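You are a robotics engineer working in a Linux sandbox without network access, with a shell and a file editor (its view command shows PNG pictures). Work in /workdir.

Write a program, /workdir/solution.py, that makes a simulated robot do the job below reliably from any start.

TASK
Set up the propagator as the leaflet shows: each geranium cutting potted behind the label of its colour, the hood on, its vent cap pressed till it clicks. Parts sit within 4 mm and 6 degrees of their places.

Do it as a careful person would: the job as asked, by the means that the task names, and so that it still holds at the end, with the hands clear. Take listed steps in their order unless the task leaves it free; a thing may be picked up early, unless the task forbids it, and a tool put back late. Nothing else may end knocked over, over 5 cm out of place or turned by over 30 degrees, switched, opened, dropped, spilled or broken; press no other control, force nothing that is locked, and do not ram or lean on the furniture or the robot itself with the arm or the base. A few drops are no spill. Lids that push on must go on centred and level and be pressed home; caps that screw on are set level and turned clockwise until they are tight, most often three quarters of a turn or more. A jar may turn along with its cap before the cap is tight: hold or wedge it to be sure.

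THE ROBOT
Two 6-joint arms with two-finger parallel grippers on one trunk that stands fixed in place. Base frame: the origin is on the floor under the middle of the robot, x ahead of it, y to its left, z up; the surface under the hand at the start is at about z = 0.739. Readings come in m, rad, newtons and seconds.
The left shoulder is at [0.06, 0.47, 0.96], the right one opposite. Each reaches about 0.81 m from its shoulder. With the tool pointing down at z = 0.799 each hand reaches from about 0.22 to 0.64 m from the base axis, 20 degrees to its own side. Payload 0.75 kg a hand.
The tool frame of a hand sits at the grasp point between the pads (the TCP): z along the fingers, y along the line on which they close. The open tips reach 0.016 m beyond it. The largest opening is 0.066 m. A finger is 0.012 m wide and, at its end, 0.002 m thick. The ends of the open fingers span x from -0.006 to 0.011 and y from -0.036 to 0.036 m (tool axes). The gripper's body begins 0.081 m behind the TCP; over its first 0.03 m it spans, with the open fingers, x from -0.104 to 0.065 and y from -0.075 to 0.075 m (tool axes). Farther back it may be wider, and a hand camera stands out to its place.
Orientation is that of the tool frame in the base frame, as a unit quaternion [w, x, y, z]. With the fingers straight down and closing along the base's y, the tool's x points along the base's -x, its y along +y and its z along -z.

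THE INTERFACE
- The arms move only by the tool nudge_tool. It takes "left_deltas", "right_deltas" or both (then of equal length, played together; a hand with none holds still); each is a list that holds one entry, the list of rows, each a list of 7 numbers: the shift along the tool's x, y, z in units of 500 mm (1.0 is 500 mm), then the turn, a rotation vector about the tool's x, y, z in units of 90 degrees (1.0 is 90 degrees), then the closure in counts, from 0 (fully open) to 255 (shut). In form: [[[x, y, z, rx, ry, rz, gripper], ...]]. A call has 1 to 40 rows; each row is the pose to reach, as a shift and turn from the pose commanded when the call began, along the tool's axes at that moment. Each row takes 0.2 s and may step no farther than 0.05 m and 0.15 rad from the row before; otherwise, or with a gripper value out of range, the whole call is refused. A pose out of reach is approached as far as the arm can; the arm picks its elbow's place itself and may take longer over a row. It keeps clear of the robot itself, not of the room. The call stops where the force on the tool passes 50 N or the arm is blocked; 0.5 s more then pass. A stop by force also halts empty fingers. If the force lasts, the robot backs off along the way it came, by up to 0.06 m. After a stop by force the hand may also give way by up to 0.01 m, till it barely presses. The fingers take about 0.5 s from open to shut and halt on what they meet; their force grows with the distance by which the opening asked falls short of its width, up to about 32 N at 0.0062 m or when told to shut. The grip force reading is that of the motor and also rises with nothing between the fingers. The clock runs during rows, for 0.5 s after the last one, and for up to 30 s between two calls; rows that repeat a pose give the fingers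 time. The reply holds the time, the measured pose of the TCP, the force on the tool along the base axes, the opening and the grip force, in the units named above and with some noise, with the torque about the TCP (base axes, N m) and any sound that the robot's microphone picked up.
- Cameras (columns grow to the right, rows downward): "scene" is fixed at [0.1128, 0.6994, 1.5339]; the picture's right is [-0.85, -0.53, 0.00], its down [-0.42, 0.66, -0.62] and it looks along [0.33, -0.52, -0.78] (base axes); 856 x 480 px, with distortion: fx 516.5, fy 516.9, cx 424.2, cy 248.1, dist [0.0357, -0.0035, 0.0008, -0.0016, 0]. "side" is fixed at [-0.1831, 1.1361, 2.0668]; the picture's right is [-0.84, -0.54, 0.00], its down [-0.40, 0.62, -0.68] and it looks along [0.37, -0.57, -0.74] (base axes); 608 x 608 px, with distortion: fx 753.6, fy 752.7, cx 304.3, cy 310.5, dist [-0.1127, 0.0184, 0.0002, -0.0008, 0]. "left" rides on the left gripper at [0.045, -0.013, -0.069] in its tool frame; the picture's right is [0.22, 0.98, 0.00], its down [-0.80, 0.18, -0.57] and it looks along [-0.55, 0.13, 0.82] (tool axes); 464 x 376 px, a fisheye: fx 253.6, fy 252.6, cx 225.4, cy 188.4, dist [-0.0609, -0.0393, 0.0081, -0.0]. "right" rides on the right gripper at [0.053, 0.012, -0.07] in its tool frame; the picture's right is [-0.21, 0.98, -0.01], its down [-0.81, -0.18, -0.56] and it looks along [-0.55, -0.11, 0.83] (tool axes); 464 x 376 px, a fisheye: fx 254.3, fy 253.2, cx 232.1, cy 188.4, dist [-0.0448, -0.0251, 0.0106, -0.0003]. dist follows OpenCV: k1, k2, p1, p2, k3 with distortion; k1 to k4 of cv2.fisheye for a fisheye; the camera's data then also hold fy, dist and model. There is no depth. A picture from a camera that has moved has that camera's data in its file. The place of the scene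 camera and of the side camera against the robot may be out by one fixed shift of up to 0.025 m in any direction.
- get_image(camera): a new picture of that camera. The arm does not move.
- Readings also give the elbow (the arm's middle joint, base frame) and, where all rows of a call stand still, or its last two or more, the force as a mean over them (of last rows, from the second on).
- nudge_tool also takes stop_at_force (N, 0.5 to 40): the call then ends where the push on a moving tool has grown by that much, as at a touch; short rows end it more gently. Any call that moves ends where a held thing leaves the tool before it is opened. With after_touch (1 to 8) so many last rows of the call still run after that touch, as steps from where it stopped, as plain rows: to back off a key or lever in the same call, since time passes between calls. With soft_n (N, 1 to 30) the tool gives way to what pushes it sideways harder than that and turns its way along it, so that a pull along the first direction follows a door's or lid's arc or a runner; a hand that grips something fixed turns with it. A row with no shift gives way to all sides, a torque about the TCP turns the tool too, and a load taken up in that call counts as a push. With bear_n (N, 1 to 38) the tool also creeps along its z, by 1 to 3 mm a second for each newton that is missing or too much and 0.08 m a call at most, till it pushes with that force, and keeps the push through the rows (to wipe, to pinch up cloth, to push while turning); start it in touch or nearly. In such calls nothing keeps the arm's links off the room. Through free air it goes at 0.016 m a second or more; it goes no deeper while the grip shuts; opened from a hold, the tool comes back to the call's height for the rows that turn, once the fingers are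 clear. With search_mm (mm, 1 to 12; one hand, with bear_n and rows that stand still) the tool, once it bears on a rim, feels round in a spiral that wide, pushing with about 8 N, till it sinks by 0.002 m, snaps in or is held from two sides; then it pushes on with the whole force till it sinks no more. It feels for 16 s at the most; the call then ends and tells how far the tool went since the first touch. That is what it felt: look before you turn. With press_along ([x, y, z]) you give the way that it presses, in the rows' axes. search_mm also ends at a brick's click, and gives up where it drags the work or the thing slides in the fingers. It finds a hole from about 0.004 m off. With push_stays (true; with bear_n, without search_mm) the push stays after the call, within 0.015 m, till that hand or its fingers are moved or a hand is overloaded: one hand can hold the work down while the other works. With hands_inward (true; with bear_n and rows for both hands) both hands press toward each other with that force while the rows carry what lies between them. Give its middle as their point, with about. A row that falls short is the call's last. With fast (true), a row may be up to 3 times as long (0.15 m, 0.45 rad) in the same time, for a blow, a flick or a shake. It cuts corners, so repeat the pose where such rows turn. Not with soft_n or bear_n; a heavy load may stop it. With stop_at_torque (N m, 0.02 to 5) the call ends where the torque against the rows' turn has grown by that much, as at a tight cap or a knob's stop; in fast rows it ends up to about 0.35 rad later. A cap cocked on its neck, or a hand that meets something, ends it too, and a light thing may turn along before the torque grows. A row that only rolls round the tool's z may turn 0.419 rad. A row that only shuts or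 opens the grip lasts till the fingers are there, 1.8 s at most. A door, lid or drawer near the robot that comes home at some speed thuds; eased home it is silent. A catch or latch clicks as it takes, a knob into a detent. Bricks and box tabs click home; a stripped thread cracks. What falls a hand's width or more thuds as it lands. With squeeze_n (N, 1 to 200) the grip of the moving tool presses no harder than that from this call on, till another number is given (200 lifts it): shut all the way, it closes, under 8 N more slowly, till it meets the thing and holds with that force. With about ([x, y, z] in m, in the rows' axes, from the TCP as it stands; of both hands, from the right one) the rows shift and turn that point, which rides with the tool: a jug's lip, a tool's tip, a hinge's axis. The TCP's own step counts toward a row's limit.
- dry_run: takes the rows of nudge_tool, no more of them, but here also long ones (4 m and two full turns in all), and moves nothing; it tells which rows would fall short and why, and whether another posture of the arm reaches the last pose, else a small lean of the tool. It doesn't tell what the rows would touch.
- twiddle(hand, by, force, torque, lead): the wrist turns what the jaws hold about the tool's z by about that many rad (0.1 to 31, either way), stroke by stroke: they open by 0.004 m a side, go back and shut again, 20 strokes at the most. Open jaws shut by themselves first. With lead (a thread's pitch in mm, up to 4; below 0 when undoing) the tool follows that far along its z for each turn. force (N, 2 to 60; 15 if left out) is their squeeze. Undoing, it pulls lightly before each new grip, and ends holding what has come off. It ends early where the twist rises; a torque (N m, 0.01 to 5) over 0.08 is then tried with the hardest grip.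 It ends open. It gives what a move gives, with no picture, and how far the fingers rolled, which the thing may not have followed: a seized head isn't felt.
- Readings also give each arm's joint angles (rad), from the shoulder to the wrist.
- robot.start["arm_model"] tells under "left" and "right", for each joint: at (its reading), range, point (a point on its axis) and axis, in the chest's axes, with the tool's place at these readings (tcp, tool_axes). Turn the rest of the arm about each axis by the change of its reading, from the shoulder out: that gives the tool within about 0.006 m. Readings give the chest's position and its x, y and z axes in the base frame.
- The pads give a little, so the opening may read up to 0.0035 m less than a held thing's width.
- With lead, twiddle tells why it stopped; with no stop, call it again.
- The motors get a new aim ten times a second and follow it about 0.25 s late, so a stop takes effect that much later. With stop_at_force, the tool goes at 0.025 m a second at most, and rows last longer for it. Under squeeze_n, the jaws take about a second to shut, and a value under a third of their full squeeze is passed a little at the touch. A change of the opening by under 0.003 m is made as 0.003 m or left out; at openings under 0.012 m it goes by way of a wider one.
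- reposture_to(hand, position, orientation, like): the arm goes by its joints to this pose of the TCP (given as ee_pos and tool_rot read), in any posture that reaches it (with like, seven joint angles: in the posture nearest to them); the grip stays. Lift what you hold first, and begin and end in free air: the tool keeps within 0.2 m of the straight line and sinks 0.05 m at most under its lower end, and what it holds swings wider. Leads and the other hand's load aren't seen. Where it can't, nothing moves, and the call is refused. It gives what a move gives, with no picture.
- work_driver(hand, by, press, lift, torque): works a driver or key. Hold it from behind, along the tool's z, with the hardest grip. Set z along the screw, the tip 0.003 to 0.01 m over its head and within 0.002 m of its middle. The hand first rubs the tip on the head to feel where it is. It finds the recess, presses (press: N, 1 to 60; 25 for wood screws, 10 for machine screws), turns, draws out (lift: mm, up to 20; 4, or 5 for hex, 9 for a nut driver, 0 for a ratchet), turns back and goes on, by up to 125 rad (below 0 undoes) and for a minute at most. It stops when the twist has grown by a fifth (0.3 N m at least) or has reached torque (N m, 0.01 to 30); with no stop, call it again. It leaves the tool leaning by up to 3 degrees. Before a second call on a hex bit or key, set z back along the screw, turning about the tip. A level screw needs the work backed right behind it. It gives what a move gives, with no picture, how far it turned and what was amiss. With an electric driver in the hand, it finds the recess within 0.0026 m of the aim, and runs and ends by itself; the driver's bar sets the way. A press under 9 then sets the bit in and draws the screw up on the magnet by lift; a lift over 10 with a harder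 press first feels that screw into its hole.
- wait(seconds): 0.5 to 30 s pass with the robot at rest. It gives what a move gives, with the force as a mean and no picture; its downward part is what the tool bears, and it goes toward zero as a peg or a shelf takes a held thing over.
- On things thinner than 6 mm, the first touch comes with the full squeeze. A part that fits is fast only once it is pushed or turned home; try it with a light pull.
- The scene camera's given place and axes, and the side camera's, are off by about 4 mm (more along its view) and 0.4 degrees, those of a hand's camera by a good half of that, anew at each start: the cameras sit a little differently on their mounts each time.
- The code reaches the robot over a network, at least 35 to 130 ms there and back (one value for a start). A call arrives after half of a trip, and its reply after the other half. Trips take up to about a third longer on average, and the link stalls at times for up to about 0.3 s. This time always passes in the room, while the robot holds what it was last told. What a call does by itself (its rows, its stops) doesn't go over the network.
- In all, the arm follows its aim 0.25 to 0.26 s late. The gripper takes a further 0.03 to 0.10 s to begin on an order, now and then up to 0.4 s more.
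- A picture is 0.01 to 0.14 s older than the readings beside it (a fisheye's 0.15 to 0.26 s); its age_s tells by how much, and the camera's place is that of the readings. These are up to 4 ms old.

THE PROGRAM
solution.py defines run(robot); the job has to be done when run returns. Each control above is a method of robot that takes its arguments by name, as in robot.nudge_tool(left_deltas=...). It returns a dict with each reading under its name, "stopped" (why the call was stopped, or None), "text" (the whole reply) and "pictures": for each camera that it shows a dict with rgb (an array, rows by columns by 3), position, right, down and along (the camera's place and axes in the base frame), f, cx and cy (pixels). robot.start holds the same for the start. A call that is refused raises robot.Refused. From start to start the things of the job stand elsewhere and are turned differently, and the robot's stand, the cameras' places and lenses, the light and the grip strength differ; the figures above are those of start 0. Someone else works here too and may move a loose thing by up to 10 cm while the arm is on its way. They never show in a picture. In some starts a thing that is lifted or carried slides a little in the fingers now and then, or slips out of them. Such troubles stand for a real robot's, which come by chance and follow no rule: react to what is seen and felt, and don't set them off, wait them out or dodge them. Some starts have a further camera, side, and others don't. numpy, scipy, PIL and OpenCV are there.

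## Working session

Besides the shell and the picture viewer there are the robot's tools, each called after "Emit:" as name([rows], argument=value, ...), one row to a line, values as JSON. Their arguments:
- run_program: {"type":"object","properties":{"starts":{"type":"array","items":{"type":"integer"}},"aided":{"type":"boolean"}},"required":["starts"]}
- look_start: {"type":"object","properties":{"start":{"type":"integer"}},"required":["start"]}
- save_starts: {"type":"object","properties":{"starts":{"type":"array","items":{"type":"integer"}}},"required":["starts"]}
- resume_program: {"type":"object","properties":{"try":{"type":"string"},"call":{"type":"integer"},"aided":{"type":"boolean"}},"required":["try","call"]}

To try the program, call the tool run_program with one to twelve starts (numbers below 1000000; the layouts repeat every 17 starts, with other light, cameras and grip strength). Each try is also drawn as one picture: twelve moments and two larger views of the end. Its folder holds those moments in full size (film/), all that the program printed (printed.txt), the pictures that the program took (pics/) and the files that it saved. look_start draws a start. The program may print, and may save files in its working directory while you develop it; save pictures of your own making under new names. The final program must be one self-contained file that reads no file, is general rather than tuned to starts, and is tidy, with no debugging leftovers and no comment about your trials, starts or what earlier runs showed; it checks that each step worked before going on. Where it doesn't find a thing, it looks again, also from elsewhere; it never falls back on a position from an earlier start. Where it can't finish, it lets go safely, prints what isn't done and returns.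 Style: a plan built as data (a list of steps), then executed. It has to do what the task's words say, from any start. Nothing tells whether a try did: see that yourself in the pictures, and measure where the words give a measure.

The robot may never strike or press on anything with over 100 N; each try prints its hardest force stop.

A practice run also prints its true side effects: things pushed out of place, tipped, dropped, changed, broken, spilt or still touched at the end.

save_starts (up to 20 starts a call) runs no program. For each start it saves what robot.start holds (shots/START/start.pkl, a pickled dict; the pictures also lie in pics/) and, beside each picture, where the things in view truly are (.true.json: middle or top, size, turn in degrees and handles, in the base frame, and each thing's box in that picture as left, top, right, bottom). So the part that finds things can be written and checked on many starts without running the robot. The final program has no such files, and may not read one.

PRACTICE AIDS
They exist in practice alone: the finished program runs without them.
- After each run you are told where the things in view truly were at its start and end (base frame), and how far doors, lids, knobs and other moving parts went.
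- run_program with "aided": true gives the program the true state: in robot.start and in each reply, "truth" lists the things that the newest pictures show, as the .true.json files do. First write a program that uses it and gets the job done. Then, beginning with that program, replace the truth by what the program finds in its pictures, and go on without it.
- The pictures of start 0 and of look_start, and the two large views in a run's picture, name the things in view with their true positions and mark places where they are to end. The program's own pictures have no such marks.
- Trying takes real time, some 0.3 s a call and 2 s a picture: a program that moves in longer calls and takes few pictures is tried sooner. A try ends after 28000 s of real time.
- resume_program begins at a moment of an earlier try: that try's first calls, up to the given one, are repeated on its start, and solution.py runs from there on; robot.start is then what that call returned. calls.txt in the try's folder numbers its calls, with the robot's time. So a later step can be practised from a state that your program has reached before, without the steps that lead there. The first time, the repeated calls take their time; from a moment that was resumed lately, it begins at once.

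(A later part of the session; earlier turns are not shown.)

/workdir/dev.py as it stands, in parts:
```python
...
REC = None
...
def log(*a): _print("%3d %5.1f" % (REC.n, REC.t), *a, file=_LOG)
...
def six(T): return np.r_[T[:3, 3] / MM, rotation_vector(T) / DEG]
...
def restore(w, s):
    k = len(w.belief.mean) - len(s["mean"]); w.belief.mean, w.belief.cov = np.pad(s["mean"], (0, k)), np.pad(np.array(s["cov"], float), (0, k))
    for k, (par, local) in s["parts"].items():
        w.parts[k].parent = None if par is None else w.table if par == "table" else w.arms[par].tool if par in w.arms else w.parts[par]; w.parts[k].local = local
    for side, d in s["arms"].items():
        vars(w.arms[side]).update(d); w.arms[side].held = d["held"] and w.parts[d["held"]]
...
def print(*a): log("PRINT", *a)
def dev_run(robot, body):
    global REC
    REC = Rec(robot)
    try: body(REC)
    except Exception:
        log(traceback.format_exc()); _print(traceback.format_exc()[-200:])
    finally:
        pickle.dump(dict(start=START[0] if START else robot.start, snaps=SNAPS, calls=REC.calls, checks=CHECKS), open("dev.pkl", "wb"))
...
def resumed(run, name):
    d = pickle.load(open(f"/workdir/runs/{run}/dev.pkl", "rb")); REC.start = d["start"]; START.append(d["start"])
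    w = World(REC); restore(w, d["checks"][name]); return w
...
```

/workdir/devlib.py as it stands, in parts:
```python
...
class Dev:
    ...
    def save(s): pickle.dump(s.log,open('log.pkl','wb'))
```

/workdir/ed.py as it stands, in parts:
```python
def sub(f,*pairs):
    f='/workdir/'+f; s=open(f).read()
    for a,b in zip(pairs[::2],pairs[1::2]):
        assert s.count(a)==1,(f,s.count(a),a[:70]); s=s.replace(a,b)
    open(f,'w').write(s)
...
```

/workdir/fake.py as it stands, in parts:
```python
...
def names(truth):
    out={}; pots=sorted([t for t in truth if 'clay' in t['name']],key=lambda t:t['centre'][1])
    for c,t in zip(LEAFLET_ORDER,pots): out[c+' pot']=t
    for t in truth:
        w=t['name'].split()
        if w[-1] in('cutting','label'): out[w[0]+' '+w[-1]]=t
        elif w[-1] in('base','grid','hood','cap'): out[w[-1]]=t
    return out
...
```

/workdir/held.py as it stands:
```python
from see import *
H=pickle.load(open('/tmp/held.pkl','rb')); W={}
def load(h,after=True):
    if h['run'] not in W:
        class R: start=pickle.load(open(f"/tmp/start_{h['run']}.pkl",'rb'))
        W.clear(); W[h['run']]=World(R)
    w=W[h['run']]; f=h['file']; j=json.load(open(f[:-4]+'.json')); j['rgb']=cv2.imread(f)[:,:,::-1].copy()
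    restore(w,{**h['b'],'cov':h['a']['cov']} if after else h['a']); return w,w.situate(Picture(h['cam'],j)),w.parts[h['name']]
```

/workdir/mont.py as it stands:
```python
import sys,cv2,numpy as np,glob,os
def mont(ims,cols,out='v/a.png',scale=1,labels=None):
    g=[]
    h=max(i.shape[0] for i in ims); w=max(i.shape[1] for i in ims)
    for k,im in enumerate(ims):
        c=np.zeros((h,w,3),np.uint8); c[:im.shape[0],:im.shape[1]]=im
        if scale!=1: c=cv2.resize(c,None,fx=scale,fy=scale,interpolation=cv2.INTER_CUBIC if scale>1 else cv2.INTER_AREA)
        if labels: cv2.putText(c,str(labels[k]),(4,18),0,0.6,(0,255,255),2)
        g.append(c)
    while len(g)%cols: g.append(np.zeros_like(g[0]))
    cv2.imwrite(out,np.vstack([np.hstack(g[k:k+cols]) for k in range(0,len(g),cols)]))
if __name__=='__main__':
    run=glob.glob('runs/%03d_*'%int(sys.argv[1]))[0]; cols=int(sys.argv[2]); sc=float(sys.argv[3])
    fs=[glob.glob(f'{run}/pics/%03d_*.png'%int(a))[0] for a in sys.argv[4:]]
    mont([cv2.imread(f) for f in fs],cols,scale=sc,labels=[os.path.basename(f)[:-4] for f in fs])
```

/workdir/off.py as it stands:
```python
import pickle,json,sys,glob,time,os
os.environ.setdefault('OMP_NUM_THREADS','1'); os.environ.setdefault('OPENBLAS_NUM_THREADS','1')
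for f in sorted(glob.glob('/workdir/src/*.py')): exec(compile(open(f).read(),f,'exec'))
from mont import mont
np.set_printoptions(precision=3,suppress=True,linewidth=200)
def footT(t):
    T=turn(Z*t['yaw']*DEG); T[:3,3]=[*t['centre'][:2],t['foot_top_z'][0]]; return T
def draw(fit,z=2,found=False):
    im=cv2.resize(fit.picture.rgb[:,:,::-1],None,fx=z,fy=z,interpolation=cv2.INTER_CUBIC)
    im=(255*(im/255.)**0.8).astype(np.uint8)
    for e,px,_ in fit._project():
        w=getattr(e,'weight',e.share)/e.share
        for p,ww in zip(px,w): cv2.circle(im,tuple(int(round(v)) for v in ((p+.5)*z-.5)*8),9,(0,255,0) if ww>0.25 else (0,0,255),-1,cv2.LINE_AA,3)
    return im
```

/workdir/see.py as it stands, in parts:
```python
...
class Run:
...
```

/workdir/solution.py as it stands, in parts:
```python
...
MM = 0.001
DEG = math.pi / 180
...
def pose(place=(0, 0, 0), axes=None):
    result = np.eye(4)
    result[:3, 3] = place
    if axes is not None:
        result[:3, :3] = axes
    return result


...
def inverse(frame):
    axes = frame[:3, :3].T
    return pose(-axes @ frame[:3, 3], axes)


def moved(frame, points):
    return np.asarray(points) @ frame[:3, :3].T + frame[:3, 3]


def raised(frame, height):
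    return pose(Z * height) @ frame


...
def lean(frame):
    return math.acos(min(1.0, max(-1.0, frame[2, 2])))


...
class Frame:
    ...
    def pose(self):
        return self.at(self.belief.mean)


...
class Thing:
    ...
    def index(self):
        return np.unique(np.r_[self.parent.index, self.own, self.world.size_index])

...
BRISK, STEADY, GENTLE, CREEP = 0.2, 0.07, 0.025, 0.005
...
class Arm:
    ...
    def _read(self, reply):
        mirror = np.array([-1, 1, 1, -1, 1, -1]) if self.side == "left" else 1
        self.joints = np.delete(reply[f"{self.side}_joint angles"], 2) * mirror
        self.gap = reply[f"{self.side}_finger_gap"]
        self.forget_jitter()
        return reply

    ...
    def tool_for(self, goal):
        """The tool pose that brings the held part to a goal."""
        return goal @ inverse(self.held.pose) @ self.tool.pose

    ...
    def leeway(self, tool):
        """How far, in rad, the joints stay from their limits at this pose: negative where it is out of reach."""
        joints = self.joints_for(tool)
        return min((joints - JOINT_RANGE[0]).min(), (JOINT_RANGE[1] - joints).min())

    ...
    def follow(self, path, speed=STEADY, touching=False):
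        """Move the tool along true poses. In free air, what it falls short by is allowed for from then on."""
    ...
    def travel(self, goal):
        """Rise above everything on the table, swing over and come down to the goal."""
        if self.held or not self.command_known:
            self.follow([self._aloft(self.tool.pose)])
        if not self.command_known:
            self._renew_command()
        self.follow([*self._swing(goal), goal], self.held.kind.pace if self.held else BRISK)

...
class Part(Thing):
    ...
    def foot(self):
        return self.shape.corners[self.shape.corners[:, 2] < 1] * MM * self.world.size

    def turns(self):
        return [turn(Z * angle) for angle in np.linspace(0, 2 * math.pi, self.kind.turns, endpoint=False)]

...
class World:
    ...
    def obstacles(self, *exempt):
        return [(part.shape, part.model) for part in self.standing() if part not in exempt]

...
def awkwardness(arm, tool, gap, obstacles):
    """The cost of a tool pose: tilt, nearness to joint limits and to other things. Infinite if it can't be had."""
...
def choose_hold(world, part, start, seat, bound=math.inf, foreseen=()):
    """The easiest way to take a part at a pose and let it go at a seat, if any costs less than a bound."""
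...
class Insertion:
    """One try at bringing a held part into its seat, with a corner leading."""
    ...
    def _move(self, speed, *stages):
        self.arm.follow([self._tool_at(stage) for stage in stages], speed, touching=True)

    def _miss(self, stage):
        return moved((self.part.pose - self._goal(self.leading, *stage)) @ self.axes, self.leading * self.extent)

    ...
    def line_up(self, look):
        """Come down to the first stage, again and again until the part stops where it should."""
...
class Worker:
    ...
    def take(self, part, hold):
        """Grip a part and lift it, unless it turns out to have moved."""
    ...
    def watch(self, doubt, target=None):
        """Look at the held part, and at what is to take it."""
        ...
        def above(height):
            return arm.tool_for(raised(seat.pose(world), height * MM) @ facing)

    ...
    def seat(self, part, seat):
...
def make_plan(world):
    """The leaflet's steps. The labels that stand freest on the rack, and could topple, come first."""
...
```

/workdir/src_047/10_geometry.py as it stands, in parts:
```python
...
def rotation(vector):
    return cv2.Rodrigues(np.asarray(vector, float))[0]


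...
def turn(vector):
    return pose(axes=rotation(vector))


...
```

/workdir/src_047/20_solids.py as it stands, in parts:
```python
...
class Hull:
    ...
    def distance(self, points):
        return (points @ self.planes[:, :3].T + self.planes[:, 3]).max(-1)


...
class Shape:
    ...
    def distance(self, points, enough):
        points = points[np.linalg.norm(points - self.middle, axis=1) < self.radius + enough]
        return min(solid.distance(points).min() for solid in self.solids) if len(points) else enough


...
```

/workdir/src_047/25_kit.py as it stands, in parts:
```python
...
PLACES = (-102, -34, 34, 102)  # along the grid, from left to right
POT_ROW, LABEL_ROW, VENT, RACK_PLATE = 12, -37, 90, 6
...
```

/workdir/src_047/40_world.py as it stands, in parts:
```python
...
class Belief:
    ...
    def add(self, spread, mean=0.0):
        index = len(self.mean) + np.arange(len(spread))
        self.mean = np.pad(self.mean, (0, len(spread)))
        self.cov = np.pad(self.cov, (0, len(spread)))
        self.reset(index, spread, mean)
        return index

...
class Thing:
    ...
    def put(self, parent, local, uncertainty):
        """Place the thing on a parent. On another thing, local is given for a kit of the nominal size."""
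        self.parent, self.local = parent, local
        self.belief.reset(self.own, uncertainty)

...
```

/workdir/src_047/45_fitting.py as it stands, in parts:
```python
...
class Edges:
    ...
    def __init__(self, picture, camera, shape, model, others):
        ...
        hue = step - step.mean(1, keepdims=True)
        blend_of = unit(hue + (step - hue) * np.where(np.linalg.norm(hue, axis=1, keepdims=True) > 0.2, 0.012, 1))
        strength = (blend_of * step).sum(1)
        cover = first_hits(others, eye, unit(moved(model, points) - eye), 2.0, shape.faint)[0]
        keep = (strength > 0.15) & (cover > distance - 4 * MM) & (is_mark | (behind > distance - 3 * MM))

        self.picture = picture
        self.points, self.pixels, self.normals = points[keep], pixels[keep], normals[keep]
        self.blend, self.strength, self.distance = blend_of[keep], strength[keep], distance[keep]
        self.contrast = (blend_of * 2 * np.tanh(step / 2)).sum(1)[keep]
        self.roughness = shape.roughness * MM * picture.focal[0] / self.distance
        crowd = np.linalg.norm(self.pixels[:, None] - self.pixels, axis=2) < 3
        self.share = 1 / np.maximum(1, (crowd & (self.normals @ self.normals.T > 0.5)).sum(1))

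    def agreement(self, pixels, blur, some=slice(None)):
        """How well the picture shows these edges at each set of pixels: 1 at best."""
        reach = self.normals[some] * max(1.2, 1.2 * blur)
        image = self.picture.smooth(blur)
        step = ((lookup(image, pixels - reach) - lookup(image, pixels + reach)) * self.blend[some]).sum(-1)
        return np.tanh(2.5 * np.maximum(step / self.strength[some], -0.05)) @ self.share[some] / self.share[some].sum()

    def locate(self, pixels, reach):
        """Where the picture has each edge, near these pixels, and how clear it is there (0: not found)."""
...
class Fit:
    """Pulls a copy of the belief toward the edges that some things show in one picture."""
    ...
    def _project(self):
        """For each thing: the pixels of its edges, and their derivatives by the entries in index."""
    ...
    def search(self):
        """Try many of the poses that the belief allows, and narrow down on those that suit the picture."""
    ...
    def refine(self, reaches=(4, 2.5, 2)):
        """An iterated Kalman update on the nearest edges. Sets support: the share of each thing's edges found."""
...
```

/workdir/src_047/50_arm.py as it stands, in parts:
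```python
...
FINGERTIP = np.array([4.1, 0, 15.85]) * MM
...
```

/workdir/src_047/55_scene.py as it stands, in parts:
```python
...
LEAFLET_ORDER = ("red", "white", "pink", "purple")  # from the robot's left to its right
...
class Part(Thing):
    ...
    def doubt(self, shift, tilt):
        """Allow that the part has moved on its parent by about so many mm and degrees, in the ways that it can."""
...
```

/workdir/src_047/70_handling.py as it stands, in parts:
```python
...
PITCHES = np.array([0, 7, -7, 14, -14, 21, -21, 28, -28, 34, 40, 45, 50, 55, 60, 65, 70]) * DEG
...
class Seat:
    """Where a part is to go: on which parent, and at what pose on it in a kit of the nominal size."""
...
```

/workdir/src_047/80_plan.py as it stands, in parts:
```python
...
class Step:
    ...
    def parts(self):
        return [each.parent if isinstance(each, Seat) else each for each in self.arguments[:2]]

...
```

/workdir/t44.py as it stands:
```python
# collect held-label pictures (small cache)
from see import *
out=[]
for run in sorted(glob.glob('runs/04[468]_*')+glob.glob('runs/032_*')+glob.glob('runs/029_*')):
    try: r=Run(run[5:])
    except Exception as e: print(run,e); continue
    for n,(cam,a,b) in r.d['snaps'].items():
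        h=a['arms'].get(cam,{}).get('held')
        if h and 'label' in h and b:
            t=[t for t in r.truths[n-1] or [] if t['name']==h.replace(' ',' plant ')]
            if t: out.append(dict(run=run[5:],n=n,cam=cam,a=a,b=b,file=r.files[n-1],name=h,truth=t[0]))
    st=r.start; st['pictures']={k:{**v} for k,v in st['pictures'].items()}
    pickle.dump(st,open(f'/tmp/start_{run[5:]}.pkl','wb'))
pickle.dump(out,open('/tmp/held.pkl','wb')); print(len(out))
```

```bash
cd /workdir && grep -h "CHECKPOINT seat purple label" runs/048_start205/log.txt runs/048_start212/log.txt runs/048_start213/log.txt; cat > ex15.py <<'E'
STATES = [("048_start210", "seat red label"), ("048_start205", "seat purple label"), ("048_start212", "seat purple label"), ("048_start213", "seat purple label")]
T = lambda n: [t for t in REC.calls[-1][2]["truth"] if t["name"] == n][0]
def corner(a, seat, lead):
    rel = inverse(seat.pose(a.world)) @ a.held.pose; c = moved(rel, a.held.foot()).mean(0) / MM; low = moved(rel, a.held.foot())[:, 2].min() / MM - 28 * a.world.size
    return c[0] * lead, c[1], low
def body(robot):
    def off(s):
        d = pickle.load(open(f"/workdir/runs/{s[0]}/dev.pkl", "rb"))
        return abs(abs(d["checks"][s[1]]["arms"]["left"]["joints"]) - abs(np.delete(robot.r.start["left_joint angles"], 2))).sum()
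    RUN, STEP = min(STATES, key=off)
    w = resumed(RUN, STEP); w.tabletop = np.array([[0, 0, 1]])
    for a in w.arms.values(): a._read(robot.r.start)
    k = Worker(w); plan = make_plan(w); names = list(map(str, plan)); part, seat = plan[names.index(STEP)].arguments
    while not k.hold: k.take(part, choose_hold(w, part, part.pose, seat))
    arm = k.hold.arm; above = lambda h, f: arm.tool_for(raised(seat.pose(w), h * MM) @ f); obstacles = w.obstacles(part, seat.parent)
    f = min(part.turns(), key=lambda f: (awkwardness(arm, above(2, f), 0.01, obstacles), -arm.leeway(above(2, f))))
    arm.travel(above(62, f)); res = []
    for i, cant in enumerate((8, 3, 13, 8, 3, 13, 8, 3, 13)):
        k.watch(1, seat.parent)
        ins = Insertion(k.hold, f, 0); ins.line_up(lambda: k.watch(0.15, seat.parent)); lead = ins.leading[0] * f[0, 0]
        for along, across in itertools.product((0, -1.5, 1.5), (0, -1.2, 1.2)):
            if along or across: ins._move(GENTLE, (33, *last))
            last = (along, across, cant)
            ins._move(GENTLE, (43, *last), (32, *last)); h = corner(arm, seat, lead); m = ins._miss((32, *last)); ins.trim -= 0.3 * m
            ins._move(0.012, (20, *last)); c = corner(arm, seat, lead); t = T(part.name.replace(" ", " plant "))
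            res.append((cant, along, across * ins.leading[1] * f[0, 0], *h, *c, arm.force[2], t["tilt"] - lean(part.pose) / DEG, (t["foot_top_z"][0] - T("pot grid")["foot_top_z"][1]) / MM))
        arm.follow([raised(arm.tool.pose, 0.03), above(62, f)])
    np.save("pecks.npy", res)
def run(robot): dev_run(robot, body)
E
cat src/*.py dev.py ex15.py > solution.py
```

```text
384 727.3 === CHECKPOINT seat purple label
311 563.2 === CHECKPOINT seat purple label
318 593.0 === CHECKPOINT seat purple label
```

Emit:
resume_program(try="048_start210", call=266, aided=true)

```text
start 210: the program ran to its end; ended at 996 s after 289 calls; force stops 0; side effects: cut label0 is still touched; picture: runs/049_start210/film.png
truly, at the start (base frame, m): propagator base middle [0.47, 0.285, 0.759], turned -75.0 degrees; pot grid middle [0.337, 0.275, 0.74], turned 102.0 degrees; clay pot middle [0.337, 0.467, 0.762], turned -82.0 degrees; red geranium cutting middle [0.473, 0.032, 0.786], turned -52.0 degrees; red plant label middle [0.551, 0.568, 0.772], turned 81.0 degrees; clay pot middle [0.302, 0.648, 0.762], turned -80.0 degrees; white geranium cutting middle [0.367, 0.056, 0.786], turned -60.0 degrees; white plant label middle [0.495, 0.483, 0.772], turned -113.0 degrees; clay pot middle [0.423, 0.485, 0.762], turned -82.0 degrees; pink geranium cutting middle [0.378, -0.063, 0.786], turned -99.0 degrees; pink plant label middle [0.535, 0.524, 0.772], turned -98.0 degrees; clay pot middle [0.409, 0.609, 0.762], turned -103.0 degrees; purple geranium cutting middle [0.43, -0.025, 0.786], turned 119.0 degrees; purple plant label middle [0.55, 0.623, 0.772], turned -106.0 degrees; clear hood middle [0.651, 0.223, 0.793], turned -75.0 degrees; vent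 cap middle [0.566, 0.036, 0.745], turned -113.0 degrees
truly, at the end (base frame, m): propagator base middle [0.469, 0.284, 0.759], turned -76.0 degrees; pot grid middle [0.47, 0.284, 0.768], turned -75.0 degrees; clay pot middle [0.506, 0.19, 0.77], turned -83.0 degrees; red geranium cutting middle [0.459, 0.387, 0.798], turned 148.0 degrees; red plant label middle [0.406, 0.38, 0.842], turned -80.0 degrees; clay pot middle [0.456, 0.384, 0.77], turned -150.0 degrees; white geranium cutting middle [0.47, 0.32, 0.798], turned -57.0 degrees; white plant label middle [0.495, 0.483, 0.772], turned -113.0 degrees; clay pot middle [0.473, 0.32, 0.77], turned -96.0 degrees; pink geranium cutting middle [0.488, 0.256, 0.798], turned 9.0 degrees; pink plant label middle [0.535, 0.524, 0.772], turned -98.0 degrees; clay pot middle [0.49, 0.254, 0.77], turned -161.0 degrees; purple geranium cutting middle [0.506, 0.187, 0.798], turned -151.0 degrees; purple plant label middle [0.55, 0.623, 0.772], turned -106.0 degrees; clear hood middle [0.651, 0.223, 0.793], turned -75.0 degrees; vent cap middle [0.566, 0.036, 0.745], turned -113.0 degrees
```

```bash
cd /workdir && cat > pk.py <<'E'
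import numpy as np,glob,sys
for a in sys.argv[1:]:
    r=np.load(glob.glob(f'runs/{a}*/pecks.npy')[0])
    for b in r.reshape(-1,9,r.shape[1]):
        print('c%2d piv%+.0f'%(b[0,0],b[-1,10]),' '.join('%+.1f,%+.1f:%d/%d'%(x[3],x[4],-round(x[8]),-round(x[11])) for x in b),'F%.0f'%b[:,9].max())
E
python pk.py 049
```

```text
c 8 piv+3 +0.5,+0.3:1/0 +1.0,-1.0:8/7 -2.6,-1.8:1/0 +0.1,+1.2:4/3 -2.4,-1.5:2/0 -1.3,+0.5:2/0 +1.3,-1.2:7/6 +2.9,+0.2:9/7 +1.6,+2.9:2/0 F21
c 3 piv+8 +0.1,+0.5:3/2 -0.6,-1.8:2/0 -2.1,+1.2:1/0 +0.0,-0.6:1/1 -0.8,-0.1:2/0 -1.6,+1.3:4/2 +2.1,+0.2:4/3 +2.4,-1.0:2/0 +0.6,+1.5:2/0 F21
c13 piv+11 +0.6,-0.2:4/0 +1.2,-1.0:3/0 -1.5,+0.2:4/0 -1.2,+0.5:3/0 -0.2,-0.9:3/0 -0.7,+1.4:3/0 +0.4,-0.9:4/0 +1.4,-2.2:4/0 +1.9,+1.7:4/0 F13
c 8 piv+18 -1.1,-0.7:4/0 +0.7,-1.4:4/0 +0.1,+1.1:4/0 -2.7,+0.3:5/0 -0.9,-1.2:4/0 -2.8,-0.6:5/0 +1.6,-0.0:4/0 +1.1,-1.9:6/0 +2.0,+1.4:5/0 F13
c 3 piv+21 -0.1,-0.1:4/0 +1.1,+1.8:5/1 +0.6,-2.6:4/0 -1.9,+1.1:4/0 -1.6,+1.5:5/0 -0.9,-2.2:4/0 +1.3,+0.0:5/0 +2.1,+1.2:5/0 +1.8,-0.7:5/0 F13
c13 piv+21 +0.3,-1.2:7/0 +1.9,-0.3:7/0 +0.2,+1.6:7/0 -1.4,-0.5:7/0 -0.5,-0.1:7/0 -0.5,+1.2:8/0 +1.3,-0.6:8/0 +2.8,+0.1:7/0 -0.4,+0.4:8/0 F9
c 8 piv+22 +0.6,+1.2:6/0 -0.7,-1.6:6/0 +0.0,+0.7:6/0 -1.1,-0.0:6/0 -0.8,-0.4:6/0 -0.6,+1.0:6/0 +2.1,-0.0:6/0 +1.5,-1.0:6/0 +1.3,+0.6:6/0 F9
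c 3 piv+26 -0.2,+0.1:5/0 -0.3,-2.3:5/0 -1.7,+0.5:6/0 -1.7,-0.9:5/0 -1.5,-1.3:6/0 -1.3,+1.1:7/0 +1.9,-0.7:6/0 +1.8,-0.7:6/0 +0.8,+1.7:6/0 F12
c13 piv+25 +1.9,+0.6:8/0 +0.4,-0.6:8/-1 +0.3,+1.0:8/-1 -1.7,+1.4:7/-1 -2.4,-2.4:8/-1 -0.5,+1.5:7/-2 +1.4,-1.4:7/-1 +3.2,-0.9:8/-1 +1.8,+1.7:7/-2 F4
```

```bash
cd /workdir && python - <<'E'
from ed import *
sub('45_fitting','''        self.blend, self.strength, self.distance = blend_of[keep], strength[keep], distance[keep]
''','''        self.blend, self.strength, self.distance = blend_of[keep], strength[keep], distance[keep]
        self.length = np.linalg.norm(along, axis=1)[keep]
''')
E
cat ed.py; cat > t47.py <<'E'
from held import *
import collections
ANG=np.arange(-30,41,2)
def scan(w,p,part):
    keep=part.local; out=[]
    g=pose(FINGERTIP)
    for a in ANG:
        part.local=g@turn(Y*a*DEG)@inverse(g)@keep
        f=Fit(w,p,[part]); e=f.edges.get(part)
        if e is None: out.append([0,0,0]); continue
        found,cl=e.locate(e.pixels,2)
        ok=cl*(np.linalg.norm(found-e.pixels,axis=1)<1.5)
        s1=(ok-0.5)@e.length
        e.share=e.length; ag=e.agreement(e.pixels,0)
        out.append([s1,(ag-0.4)*e.length.sum(),e.length.sum()])
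    part.local=keep
    return np.array(out)
R=[]
for h in H:
    w,p,part=load(h); t=time.time()
    pitch=math.degrees(math.atan2(*( -part.pose[:3,2]@part.parent.pose[:3,:3])[[0,2]]))
    R.append((h['run'],h['n'],h['name'],pitch,(part.pose[2,3]-w.table.pose[2,3])/MM,h['truth']['tilt']-lean(part.pose)/DEG,scan(w,p,part)))
print(time.time()-t); pickle.dump(R,open('/tmp/scan.pkl','wb'))
E
timeout 570 python t47.py
```

```text
def sub(f,*pairs):
    f='/workdir/'+f; s=open(f).read()
    for a,b in zip(pairs[::2],pairs[1::2]):
        assert s.count(a)==1,(f,s.count(a),a[:70]); s=s.replace(a,b)
    open(f,'w').write(s)
def between(f,a,b,new):
    f='/workdir/'+f; s=open(f).read(); i=s.index(a); j=s.index(b,i+1) if b else len(s); open(f,'w').write(s[:i]+new+s[j:])Traceback (most recent call last):
  File "<stdin>", line 2, in <module>
  File "/workdir/ed.py", line 2, in sub
    f='/workdir/'+f; s=open(f).read()
                       ~~~~^^^
FileNotFoundError: [Errno 2] No such file or directory: '/workdir/45_fitting'
Traceback (most recent call last):
  File "/workdir/t47.py", line 22, in <module>
    R.append((h['run'],h['n'],h['name'],pitch,(part.pose[2,3]-w.table.pose[2,3])/MM,h['truth']['tilt']-lean(part.pose)/DEG,scan(w,p,part)))
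                                                                                                                           ~~~~^^^^^^^^^^
  File "/workdir/t47.py", line 13, in scan
    s1=(ok-0.5)@e.length
                ^^^^^^^^
AttributeError: 'Edges' object has no attribute 'length'
```

```bash
cd /workdir && python - <<'E'
from ed import *
sub('src/45_fitting.py','''        self.blend, self.strength, self.distance = blend_of[keep], strength[keep], distance[keep]
''','''        self.blend, self.strength, self.distance = blend_of[keep], strength[keep], distance[keep]
        self.length = np.linalg.norm(along, axis=1)[keep]
''')
E
timeout 570 python t47.py; cat > t48.py <<'E'
import pickle,numpy as np,collections
R=pickle.load(open('/tmp/scan.pkl','rb')); ANG=np.arange(-30,41,2)
for k in (0,1):
  for col in ('red','pink','purple','white'):
    o=[]
    for lo,hi in ((-50,-12),(-12,3),(3,50)):
        b=np.array([ANG[r[6][:,k].argmax()] for r in R if r[2].startswith(col) and lo<=r[3]<hi and not(r[0]=='048_start210' and col=='red')])
        o.append('n%d <=2:%.2f <=4:%.2f <=8:%.2f m%.1f'%(len(b),(abs(b)<=2).mean(),(abs(b)<=4).mean(),(abs(b)<=8).mean(),b.mean()))
    print(k,col,' | '.join(o))
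  print([(round(r[5]),int(ANG[r[6][:,k].argmax()])) for r in R if r[0]=='048_start210' and 'red' in r[2]])
E
python t48.py
```

```text
0.15944886207580566
0 red n51 <=2:0.25 <=4:0.29 <=8:0.29 m-16.9 | n55 <=2:0.80 <=4:0.80 <=8:0.80 m-5.5 | n48 <=2:1.00 <=4:1.00 <=8:1.00 m-0.0
0 pink n70 <=2:0.36 <=4:0.36 <=8:0.36 m-13.7 | n46 <=2:0.96 <=4:0.96 <=8:0.96 m-1.0 | n33 <=2:1.00 <=4:1.00 <=8:1.00 m0.2
0 purple n71 <=2:0.45 <=4:0.45 <=8:0.51 m-9.8 | n32 <=2:0.84 <=4:0.84 <=8:0.84 m-4.7 | n55 <=2:0.89 <=4:0.95 <=8:1.00 m-0.7
0 white n44 <=2:0.57 <=4:0.66 <=8:0.86 m-3.9 | n50 <=2:0.98 <=4:0.98 <=8:0.98 m0.2 | n123 <=2:0.84 <=4:0.97 <=8:0.99 m0.2
[(0, 0), (1, 0), (-1, 0), (9, 4), (11, 4), (16, 8), (16, 6), (16, 2), (17, 8), (18, 6), (17, 4), (23, 4), (22, 4), (21, 2), (36, 4), (35, 6)]
1 red n51 <=2:0.37 <=4:0.37 <=8:0.41 m-14.0 | n55 <=2:0.89 <=4:0.89 <=8:0.89 m-2.8 | n48 <=2:1.00 <=4:1.00 <=8:1.00 m0.1
1 pink n70 <=2:0.41 <=4:0.43 <=8:0.43 m-12.3 | n46 <=2:0.98 <=4:0.98 <=8:0.98 m-0.3 | n33 <=2:1.00 <=4:1.00 <=8:1.00 m0.4
1 purple n71 <=2:0.46 <=4:0.46 <=8:0.52 m-9.5 | n32 <=2:0.84 <=4:0.84 <=8:0.84 m-4.6 | n55 <=2:1.00 <=4:1.00 <=8:1.00 m-0.0
1 white n44 <=2:0.61 <=4:0.75 <=8:0.77 m-4.6 | n50 <=2:0.86 <=4:0.86 <=8:0.92 m-1.5 | n123 <=2:0.93 <=4:0.95 <=8:0.97 m-0.2
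[(0, 0), (1, 0), (-1, 0), (9, 2), (11, 4), (16, 10), (16, 10), (16, 10), (17, 6), (18, 12), (17, 6), (23, 4), (22, 8), (21, 8), (36, 0), (35, 6)]
```

```bash
cd /workdir && cat > t49.py <<'E'
from held import *
ims=[];L=[]
for h in H:
    if h['run']=='048_start210' and h['n'] in (82,83,84,85,86):
      for after in (0,1):
        w,p,part=load(h,after); f=Fit(w,p,[part])
        for e,px,_ in f._project(): fo,c=e.locate(px,2); e.weight=e.share*(c>0)*(np.linalg.norm(fo-px,axis=1)<1.2)
        ims.append(draw(f,4)[160:760,900:1080]); L.append(f"{h['n']}{'ba'[after]}"); print(L[-1],six(inverse(part.parent.pose)@part.pose@pose(Z*0.053))[:3],(inverse(part.parent.pose)@part.pose)[:3,3]/MM)
mont(ims[1:2]+ims[3:],8,labels=L[1:2]+L[3:])
E
python t49.py
```

```text
82b [ 4.038  0.027 10.705] [ 4.693 -0.111 63.701]
82a [ 4.156  0.062 10.767] [ 4.719 -0.237 63.763]
83b [ 4.156  0.062 10.767] [ 4.719 -0.237 63.763]
83a [ 4.151  0.056 10.788] [ 4.81  -0.297 63.783]
84b [ 5.205 -0.168  7.82 ] [ 5.864 -0.522 60.815]
84a [ 5.241 -0.289  7.669] [ 5.942  1.714 60.627]
85b [ 5.241 -0.289  7.669] [ 5.942  1.714 60.627]
85a [ 5.148 -0.249  7.581] [ 5.71   1.844 60.537]
86b [ 5.824 -0.428  5.688] [ 6.386  1.665 58.643]
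86a [ 5.613 -0.382  5.394] [ 7.805  2.347 58.278]
```

View /workdir/v/a.png

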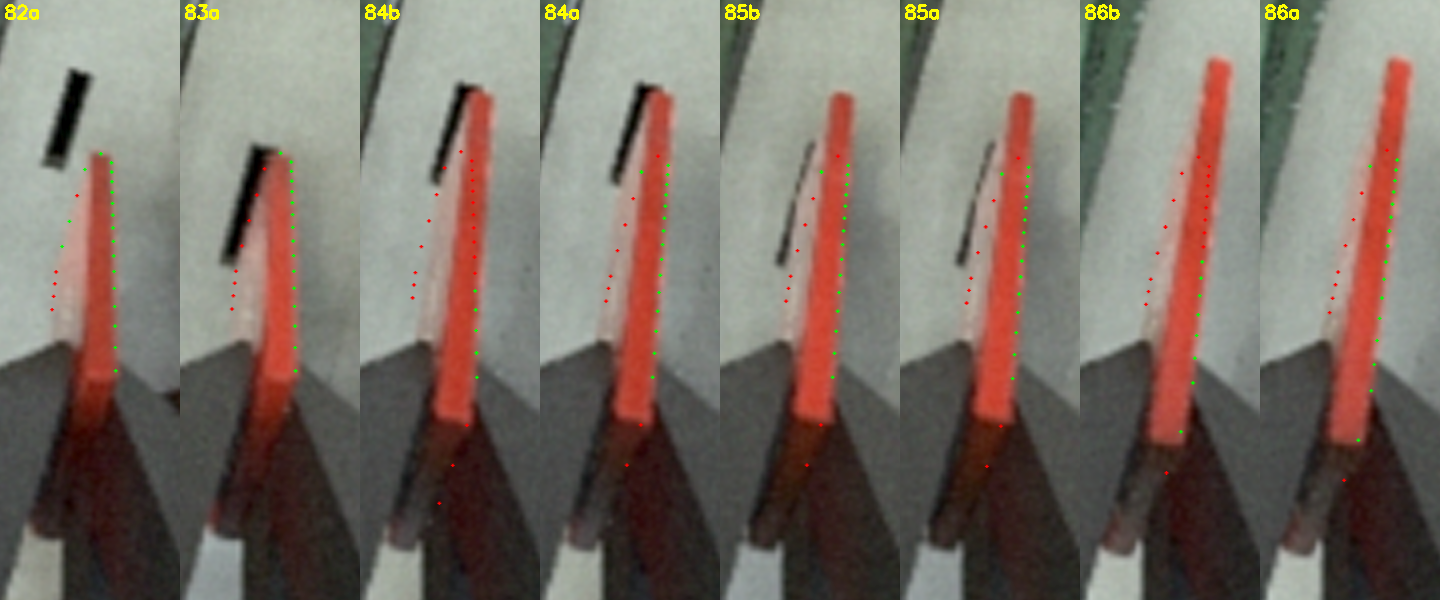

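```bash
cd /workdir && cat > t50.py <<'E'
from held import *
R=pickle.load(open('/tmp/scan.pkl','rb')); ims=[];L=[];seen=set()
for h,r in zip(H,R):
    key=(h['name'][:3],int(r[3]//7))
    if r[3]<-5 and 70<r[4]<90 and key not in seen and h['cam']=='left':
        seen.add(key); w,p,part=load(h); f=Fit(w,p,[part])
        for e,px,_ in f._project(): fo,c=e.locate(px,2); e.weight=e.share*(c>0)*(np.linalg.norm(fo-px,axis=1)<1.2)
        ims.append(draw(f,3)[210:570,615:825]); L.append('%d'%r[3])
mont(ims[:12],6,labels=L)
E
python t50.py
```

```text
(no output)
```

View /workdir/v/a.png

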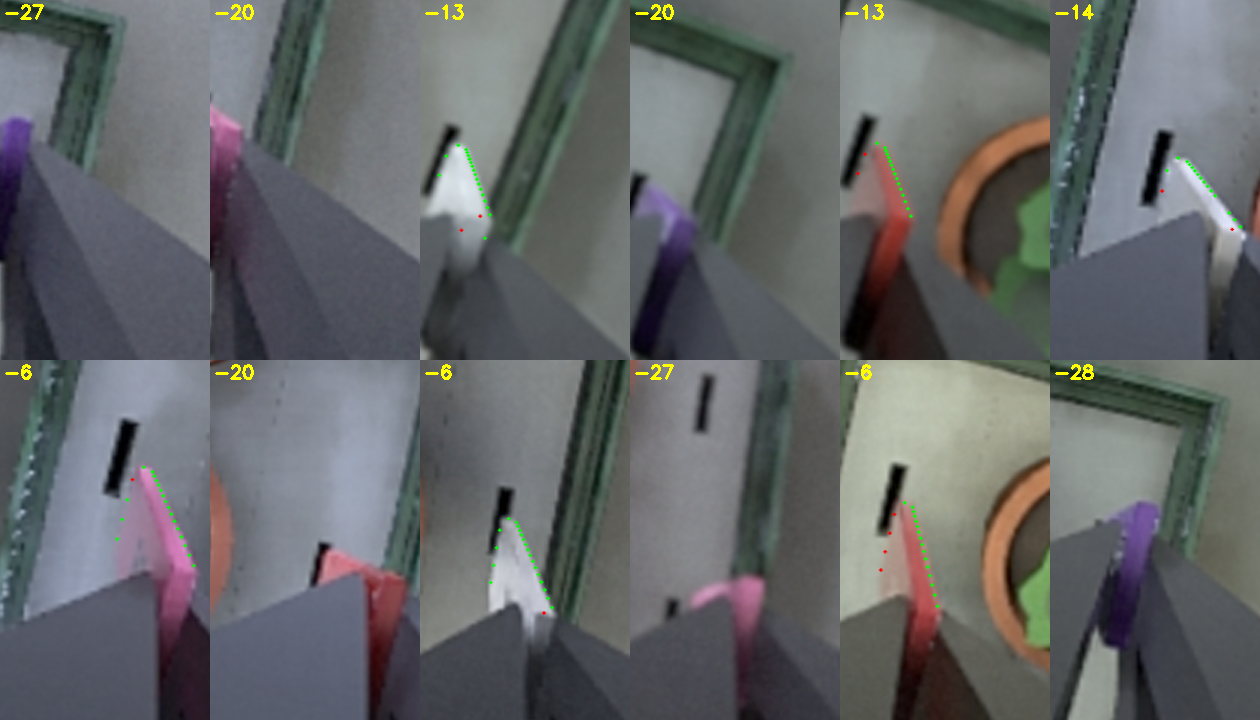

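```bash
cd /workdir; cat > t51.py <<'E'
from see import *
import collections,re
R=pickle.load(open('/tmp/scan.pkl','rb')); P={}
for r in R: P.setdefault((r[0],r[2]),r[3])
S=collections.defaultdict(list)
for (run,name),p in P.items():
    if run[:3]>='044':
        x=re.findall(f'INSERT {name} (\\w)',open(f'runs/{run}/log.txt').read()); S[round(p/7)*7].append(''.join(x))
for k in sorted(S): print(k,len(S[k]),[x for x in S[k] if x!='T'])
ALL=PITCHES
import off
for run in sorted(glob.glob('runs/048_*')+glob.glob('runs/044_*')):
    r=Run(run[5:]); w=r.w; o=[]
    for c,x in zip(LEAFLET_ORDER,PLACES):
        restore(w,r.d['checks'][f'seat {c} label']); part=w.parts[c+' label']; seat=Seat(w.parts['grid'],pose(np.array([x,LABEL_ROW,-20])*MM)); t=[]
        for ps in (ALL,ALL[ALL>-0.01]):
            off.PITCHES=ps; h=choose_hold(w,part,part.pose,seat)
            t.append('%.1f@%d'%(h.cost,round(math.degrees(math.atan2(*(-h.tool[2,:3])[[0,2]])))) + '!'*(h.grip.drawback>0) if h.arm else 'none')
        o.append(' > '.join(dict.fromkeys(t)))
    print(run[14:],' | '.join(o))
E
timeout 570 python t51.py
```

```text
-28 2 []
-21 19 ['FT', 'FT', 'FT', 'FT', 'FT', 'FT']
-14 14 ['FT']
-7 24 ['FT', 'FT', 'FT']
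0 15 ['TT', 'FT', 'FFFFFT']
7 8 ['TT', 'FTT']
14 6 []
21 2 []
28 5 []
35 1 []
108 2.8@0 | 2.7@-7 > 2.7@0 | 2.9@-7 > 3.0@0 | 3.0@0
121 5.1@0 | 7.0@21 | 6.5@-21 > 6.5@28 | 9.9@34
122 3.5@14 | 2.7@7 | 3.4@14 | 7.9@-21 > 8.1@28
123 2.7@-7 > 2.8@0 | 2.9@-7 > 3.0@0 | 5.0@7 | 2.7@-7 > 2.7@0
124 11.5@-7 > 11.7@7 | 8.9@-14 > 9.1@14 | 8.6@7 | 16.5@-21 > 16.6@21
126 6.8@-7 > 6.9@7 | 10.4@-21 > 10.6@21 | 12.7@-7 > 12.8@7 | 10.9@-21 > 11.0@21
127 7.3@-21 > 7.3@21 | 5.8@14 | 5.3@-21 > 5.4@21 | 8.1@28
129 6.8@-21 > 6.9@21 | 4.3@-14 > 4.5@14 | 6.3@-21 > 6.5@21 | 10.7@-21 > 10.8@28
205 4.1@7 | 2.9@0 | 4.1@-7 > 4.1@7 | 5.0@-21 > 5.2@21
210 2.1@0 | 2.7@0 | 2.7@0 | 3.4@0
212 4.6@-14 > 4.7@14 | 3.2@14 | 8.0@-28 > 8.0@28 | 8.9@-21 > 8.9@28
213 2.9@7 | 2.9@7 | 3.7@-7 > 3.8@0 | 3.1@7
214 5.9@-21 > 5.9@21 | 5.7@-14 > 5.8@14 | 7.7@-21 > 7.9@28 | 10.6@28
215 3.6@-7 > 3.6@0 | 4.4@14 | 2.9@-7 > 2.9@0 | 3.3@-7 > 3.4@0
216 3.6@-7 > 3.7@7 | 4.4@-14 > 4.5@14 | 3.2@-7 > 3.3@7 | 2.7@0
217 3.5@7 | 2.3@-7 > 2.4@7 | 6.6@28 | 7.8@28
```

```bash
cd /workdir && cat > t52.py <<'E'
from held import *
R=pickle.load(open('/tmp/scan.pkl','rb')); dice=np.random.default_rng(1)
def about(v): return pose(FINGERTIP,rotation(v))@pose(-FINGERTIP)
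def foot(part): return (inverse(part.parent.pose)@part.pose)[:3,3]/MM
def follow(w,p,part):
    keep=part.local; out=[]
    for a in range(-24,25,4):
        part.local=about(Y*a*DEG)@keep
        f=Fit(w,p,[part]).search().refine(); e=f.edges.get(part)
        m=w.belief.mean; w.belief.mean=f.state; ft=foot(part); w.belief.mean=m
        out.append((a,ft,None) if e is None else (a,ft,(e.weight/e.share,e.length,e.points)))
    part.local=keep
    return out
O=[]; k=int(sys.argv[1])
sel=[(h,r) for h,r in zip(H,R) if r[3]>-3 and 70<r[4]<95 and not(h['run']=='048_start210' and 'red' in h['name'])]
for h,r in sel[k::2]:
    for d in (0,dice.choice([-18,-10,10,18])):
        w,p,part=load(h); true=foot(part); part.put(part.parent,inverse(part.parent.pose)@part.pose,np.zeros(6))
        part.local=pose(Z*-2*MM*(d!=0))@about(np.array([dice.normal()*2,d,0])*DEG)@part.local; part.doubt(1.5,3)
        t=time.time(); O.append((h['run'],h['n'],h['name'],r[3],d,true,follow(w,p,part)))
print(len(O),time.time()-t); pickle.dump(O,open(f'/tmp/fol{k}.pkl','wb'))
E
(timeout 570 python t52.py 0 & timeout 570 python t52.py 1; wait)
cat > t53.py <<'E'
import pickle,numpy as np
O=pickle.load(open('/tmp/fol0.pkl','rb'))+pickle.load(open('/tmp/fol1.pkl','rb'))
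def px(f): # error across the line of sight
    d=f-[45,-13,-69]; return d[:2]/d[2]*135
for th,fb,pr in [(.25,0,0),(.25,1,0),(.25,3,0),(.15,1,0),(.35,1,0),(.25,1,.02),(.25,2,.03),(.15,2,.03),(.35,2,.03),(0,0,9)]:
    res={}
    for run,n,name,pitch,d,true,c in O:
        def merit(x):
            if x[2] is None: return -9
            w,l,P=x[2]; end=(P[:,2]<0.1)&(abs(P[:,1])<1)
            return (w-th)@l+fb*w[end].sum()-pr*abs(x[0])
        b=max(c,key=merit); e=abs(px(b[1])-px(true))
        res.setdefault(('white' in name,d!=0),[]).append(e[0]<2 and e[1]<1.2)
    print(th,fb,pr,{('w' if k[0] else 'c')+('piv' if k[1] else '0'):'%d/%d'%(sum(v),len(v)) for k,v in sorted(res.items())})
E
python t53.py
```

```text
84 0.4170093536376953
82 0.47444844245910645
0.25 0 0 {'c0': '47/52', 'cpiv': '49/52', 'w0': '24/31', 'wpiv': '25/31'}
0.25 1 0 {'c0': '51/52', 'cpiv': '51/52', 'w0': '23/31', 'wpiv': '26/31'}
0.25 3 0 {'c0': '51/52', 'cpiv': '50/52', 'w0': '25/31', 'wpiv': '25/31'}
0.15 1 0 {'c0': '51/52', 'cpiv': '51/52', 'w0': '23/31', 'wpiv': '26/31'}
0.35 1 0 {'c0': '51/52', 'cpiv': '51/52', 'w0': '23/31', 'wpiv': '26/31'}
0.25 1 0.02 {'c0': '51/52', 'cpiv': '51/52', 'w0': '24/31', 'wpiv': '24/31'}
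0.25 2 0.03 {'c0': '51/52', 'cpiv': '50/52', 'w0': '26/31', 'wpiv': '23/31'}
0.15 2 0.03 {'c0': '51/52', 'cpiv': '50/52', 'w0': '26/31', 'wpiv': '24/31'}
0.35 2 0.03 {'c0': '51/52', 'cpiv': '50/52', 'w0': '25/31', 'wpiv': '23/31'}
0 0 9 {'c0': '52/52', 'cpiv': '11/52', 'w0': '27/31', 'wpiv': '2/31'}
```

```bash
cd /workdir && cat >> t53.py <<'E'
th,fb,pr=.25,1.5,.02
for run,n,name,pitch,d,true,c in O:
    b=max(c,key=merit); e=px(b[1])-px(true)
    if not(abs(e[0])<2 and abs(e[1])<1.2): print(run,n,name[:3],round(pitch),d,e.round(1),'%.1f'%merit(b))
E
python t53.py | tail -n +11
```

```text
029_start65 101 whi 22 0 [10.2 -1.7] 2.8
029_start65 101 whi 22 18 [ 9.8 -1. ] 2.7
048_start213 97 pur 6 0 [-5.2  2.2] 1.6
048_start213 97 pur 6 -18 [-5.2  1.7] 1.6
048_start215 95 whi 13 0 [-16.9   2.5] 1.8
048_start215 95 whi 13 -18 [-7.9  0.6] 2.3
029_start54 108 whi 4 0 [ 2.2 -0.2] 4.1
029_start54 108 whi 4 10 [ 2.6 -0.4] 4.3
029_start65 97 whi 21 0 [-10.6   1.3] 3.5
029_start65 97 whi 21 -10 [-10.5   1.4] 3.6
029_start70 100 whi 23 0 [-3.2  0.4] 2.5
029_start70 100 whi 23 -18 [-3.4  0.3] 2.7
032_start113 123 whi 15 18 [-4.5  1.1] 3.5
032_start116 86 whi 21 10 [-4.6  0.7] 3.4
044_start122 114 whi 10 0 [-3.   0.8] 6.6
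044_start122 114 whi 10 -18 [-3.6  0.5] 5.7
```

```bash
cd /workdir && sed "s/r\[3\]>-3 and 70<r\[4\]<95/r[3]>-10 and r[4]<55 and 'white' in h['name']/" t52.py > t54.py && (timeout 570 python t54.py 0 & timeout 570 python t54.py 1; wait); python t53.py | tail -n +6; cat > t55.py <<'E'
from held import *
R=pickle.load(open('/tmp/scan.pkl','rb')); ims=[];L=[]
for h,r in zip(H,R):
    if r[3]>-3 and r[4]<55 and 'white' in h['name']: ims.append(cv2.imread(h['file'])[10:170,200:290]); L.append(h['run'][9:])
mont(ims[:20],10,scale=1.4,labels=L)
E
python t55.py
```

```text
124 0.21508240699768066
126 0.410738468170166
0.25 1 0.02 {'w0': '114/125', 'wpiv': '108/125'}
0.25 2 0.03 {'w0': '114/125', 'wpiv': '108/125'}
0.15 2 0.03 {'w0': '114/125', 'wpiv': '108/125'}
0.35 2 0.03 {'w0': '114/125', 'wpiv': '108/125'}
0 0 9 {'w0': '115/125', 'wpiv': '28/125'}
029_start54 107 whi 3 18 [3.8 0. ] 2.0
029_start70 91 whi 24 0 [-4.4  0.6] 2.8
029_start70 91 whi 24 10 [-4.6  0.8] 2.4
029_start70 94 whi 25 0 [-2.4  0.2] 2.7
029_start70 94 whi 25 10 [-2.4  0.2] 3.0
029_start70 102 whi 23 0 [-10.7  -0.4] 0.4
029_start70 102 whi 23 18 [-6.1 -1.3] -0.1
032_start117 100 whi 14 -10 [-3.3  0.2] 2.7
044_start108 82 whi -7 -18 [-22.   1.] 2.9
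048_start212 81 whi 14 0 [-10.7  -0.2] 1.9
048_start212 81 whi 14 -10 [-19.    3.8] 2.2
048_start217 103 whi -7 18 [-4.8  0.2] 1.5
029_start32 100 whi 14 0 [-2.5  0.1] 3.0
029_start32 100 whi 14 -10 [-2.7  0.3] 3.0
029_start54 111 whi 6 0 [-4.   0.3] 2.8
029_start59 79 whi -7 0 [-3.6  0. ] 3.0
029_start59 79 whi -7 18 [-3.6  0.2] 2.5
029_start65 92 whi 21 0 [-5.4  1.5] 2.9
029_start65 92 whi 21 -18 [-18.3   3.2] 2.5
029_start65 95 whi 22 0 [-9.7  2.1] 2.6
029_start65 95 whi 22 -10 [-9.7  2. ] 2.9
029_start65 98 whi 22 -18 [-23.6   3.3] 2.5
029_start65 103 whi 22 -18 [-11.7   2.4] 2.6
032_start117 99 whi 14 0 [-4.8  0. ] 2.1
032_start117 99 whi 14 10 [-3.6  0.1] 2.8
046_start143 89 whi -7 0 [-3.3  0.2] 2.9
046_start143 89 whi -7 10 [-3.5  0.3] 3.1
048_start213 87 whi 7 0 [-2.4  0.2] 2.1
048_start213 87 whi 7 -10 [-2.4  0.6] 2.3
```

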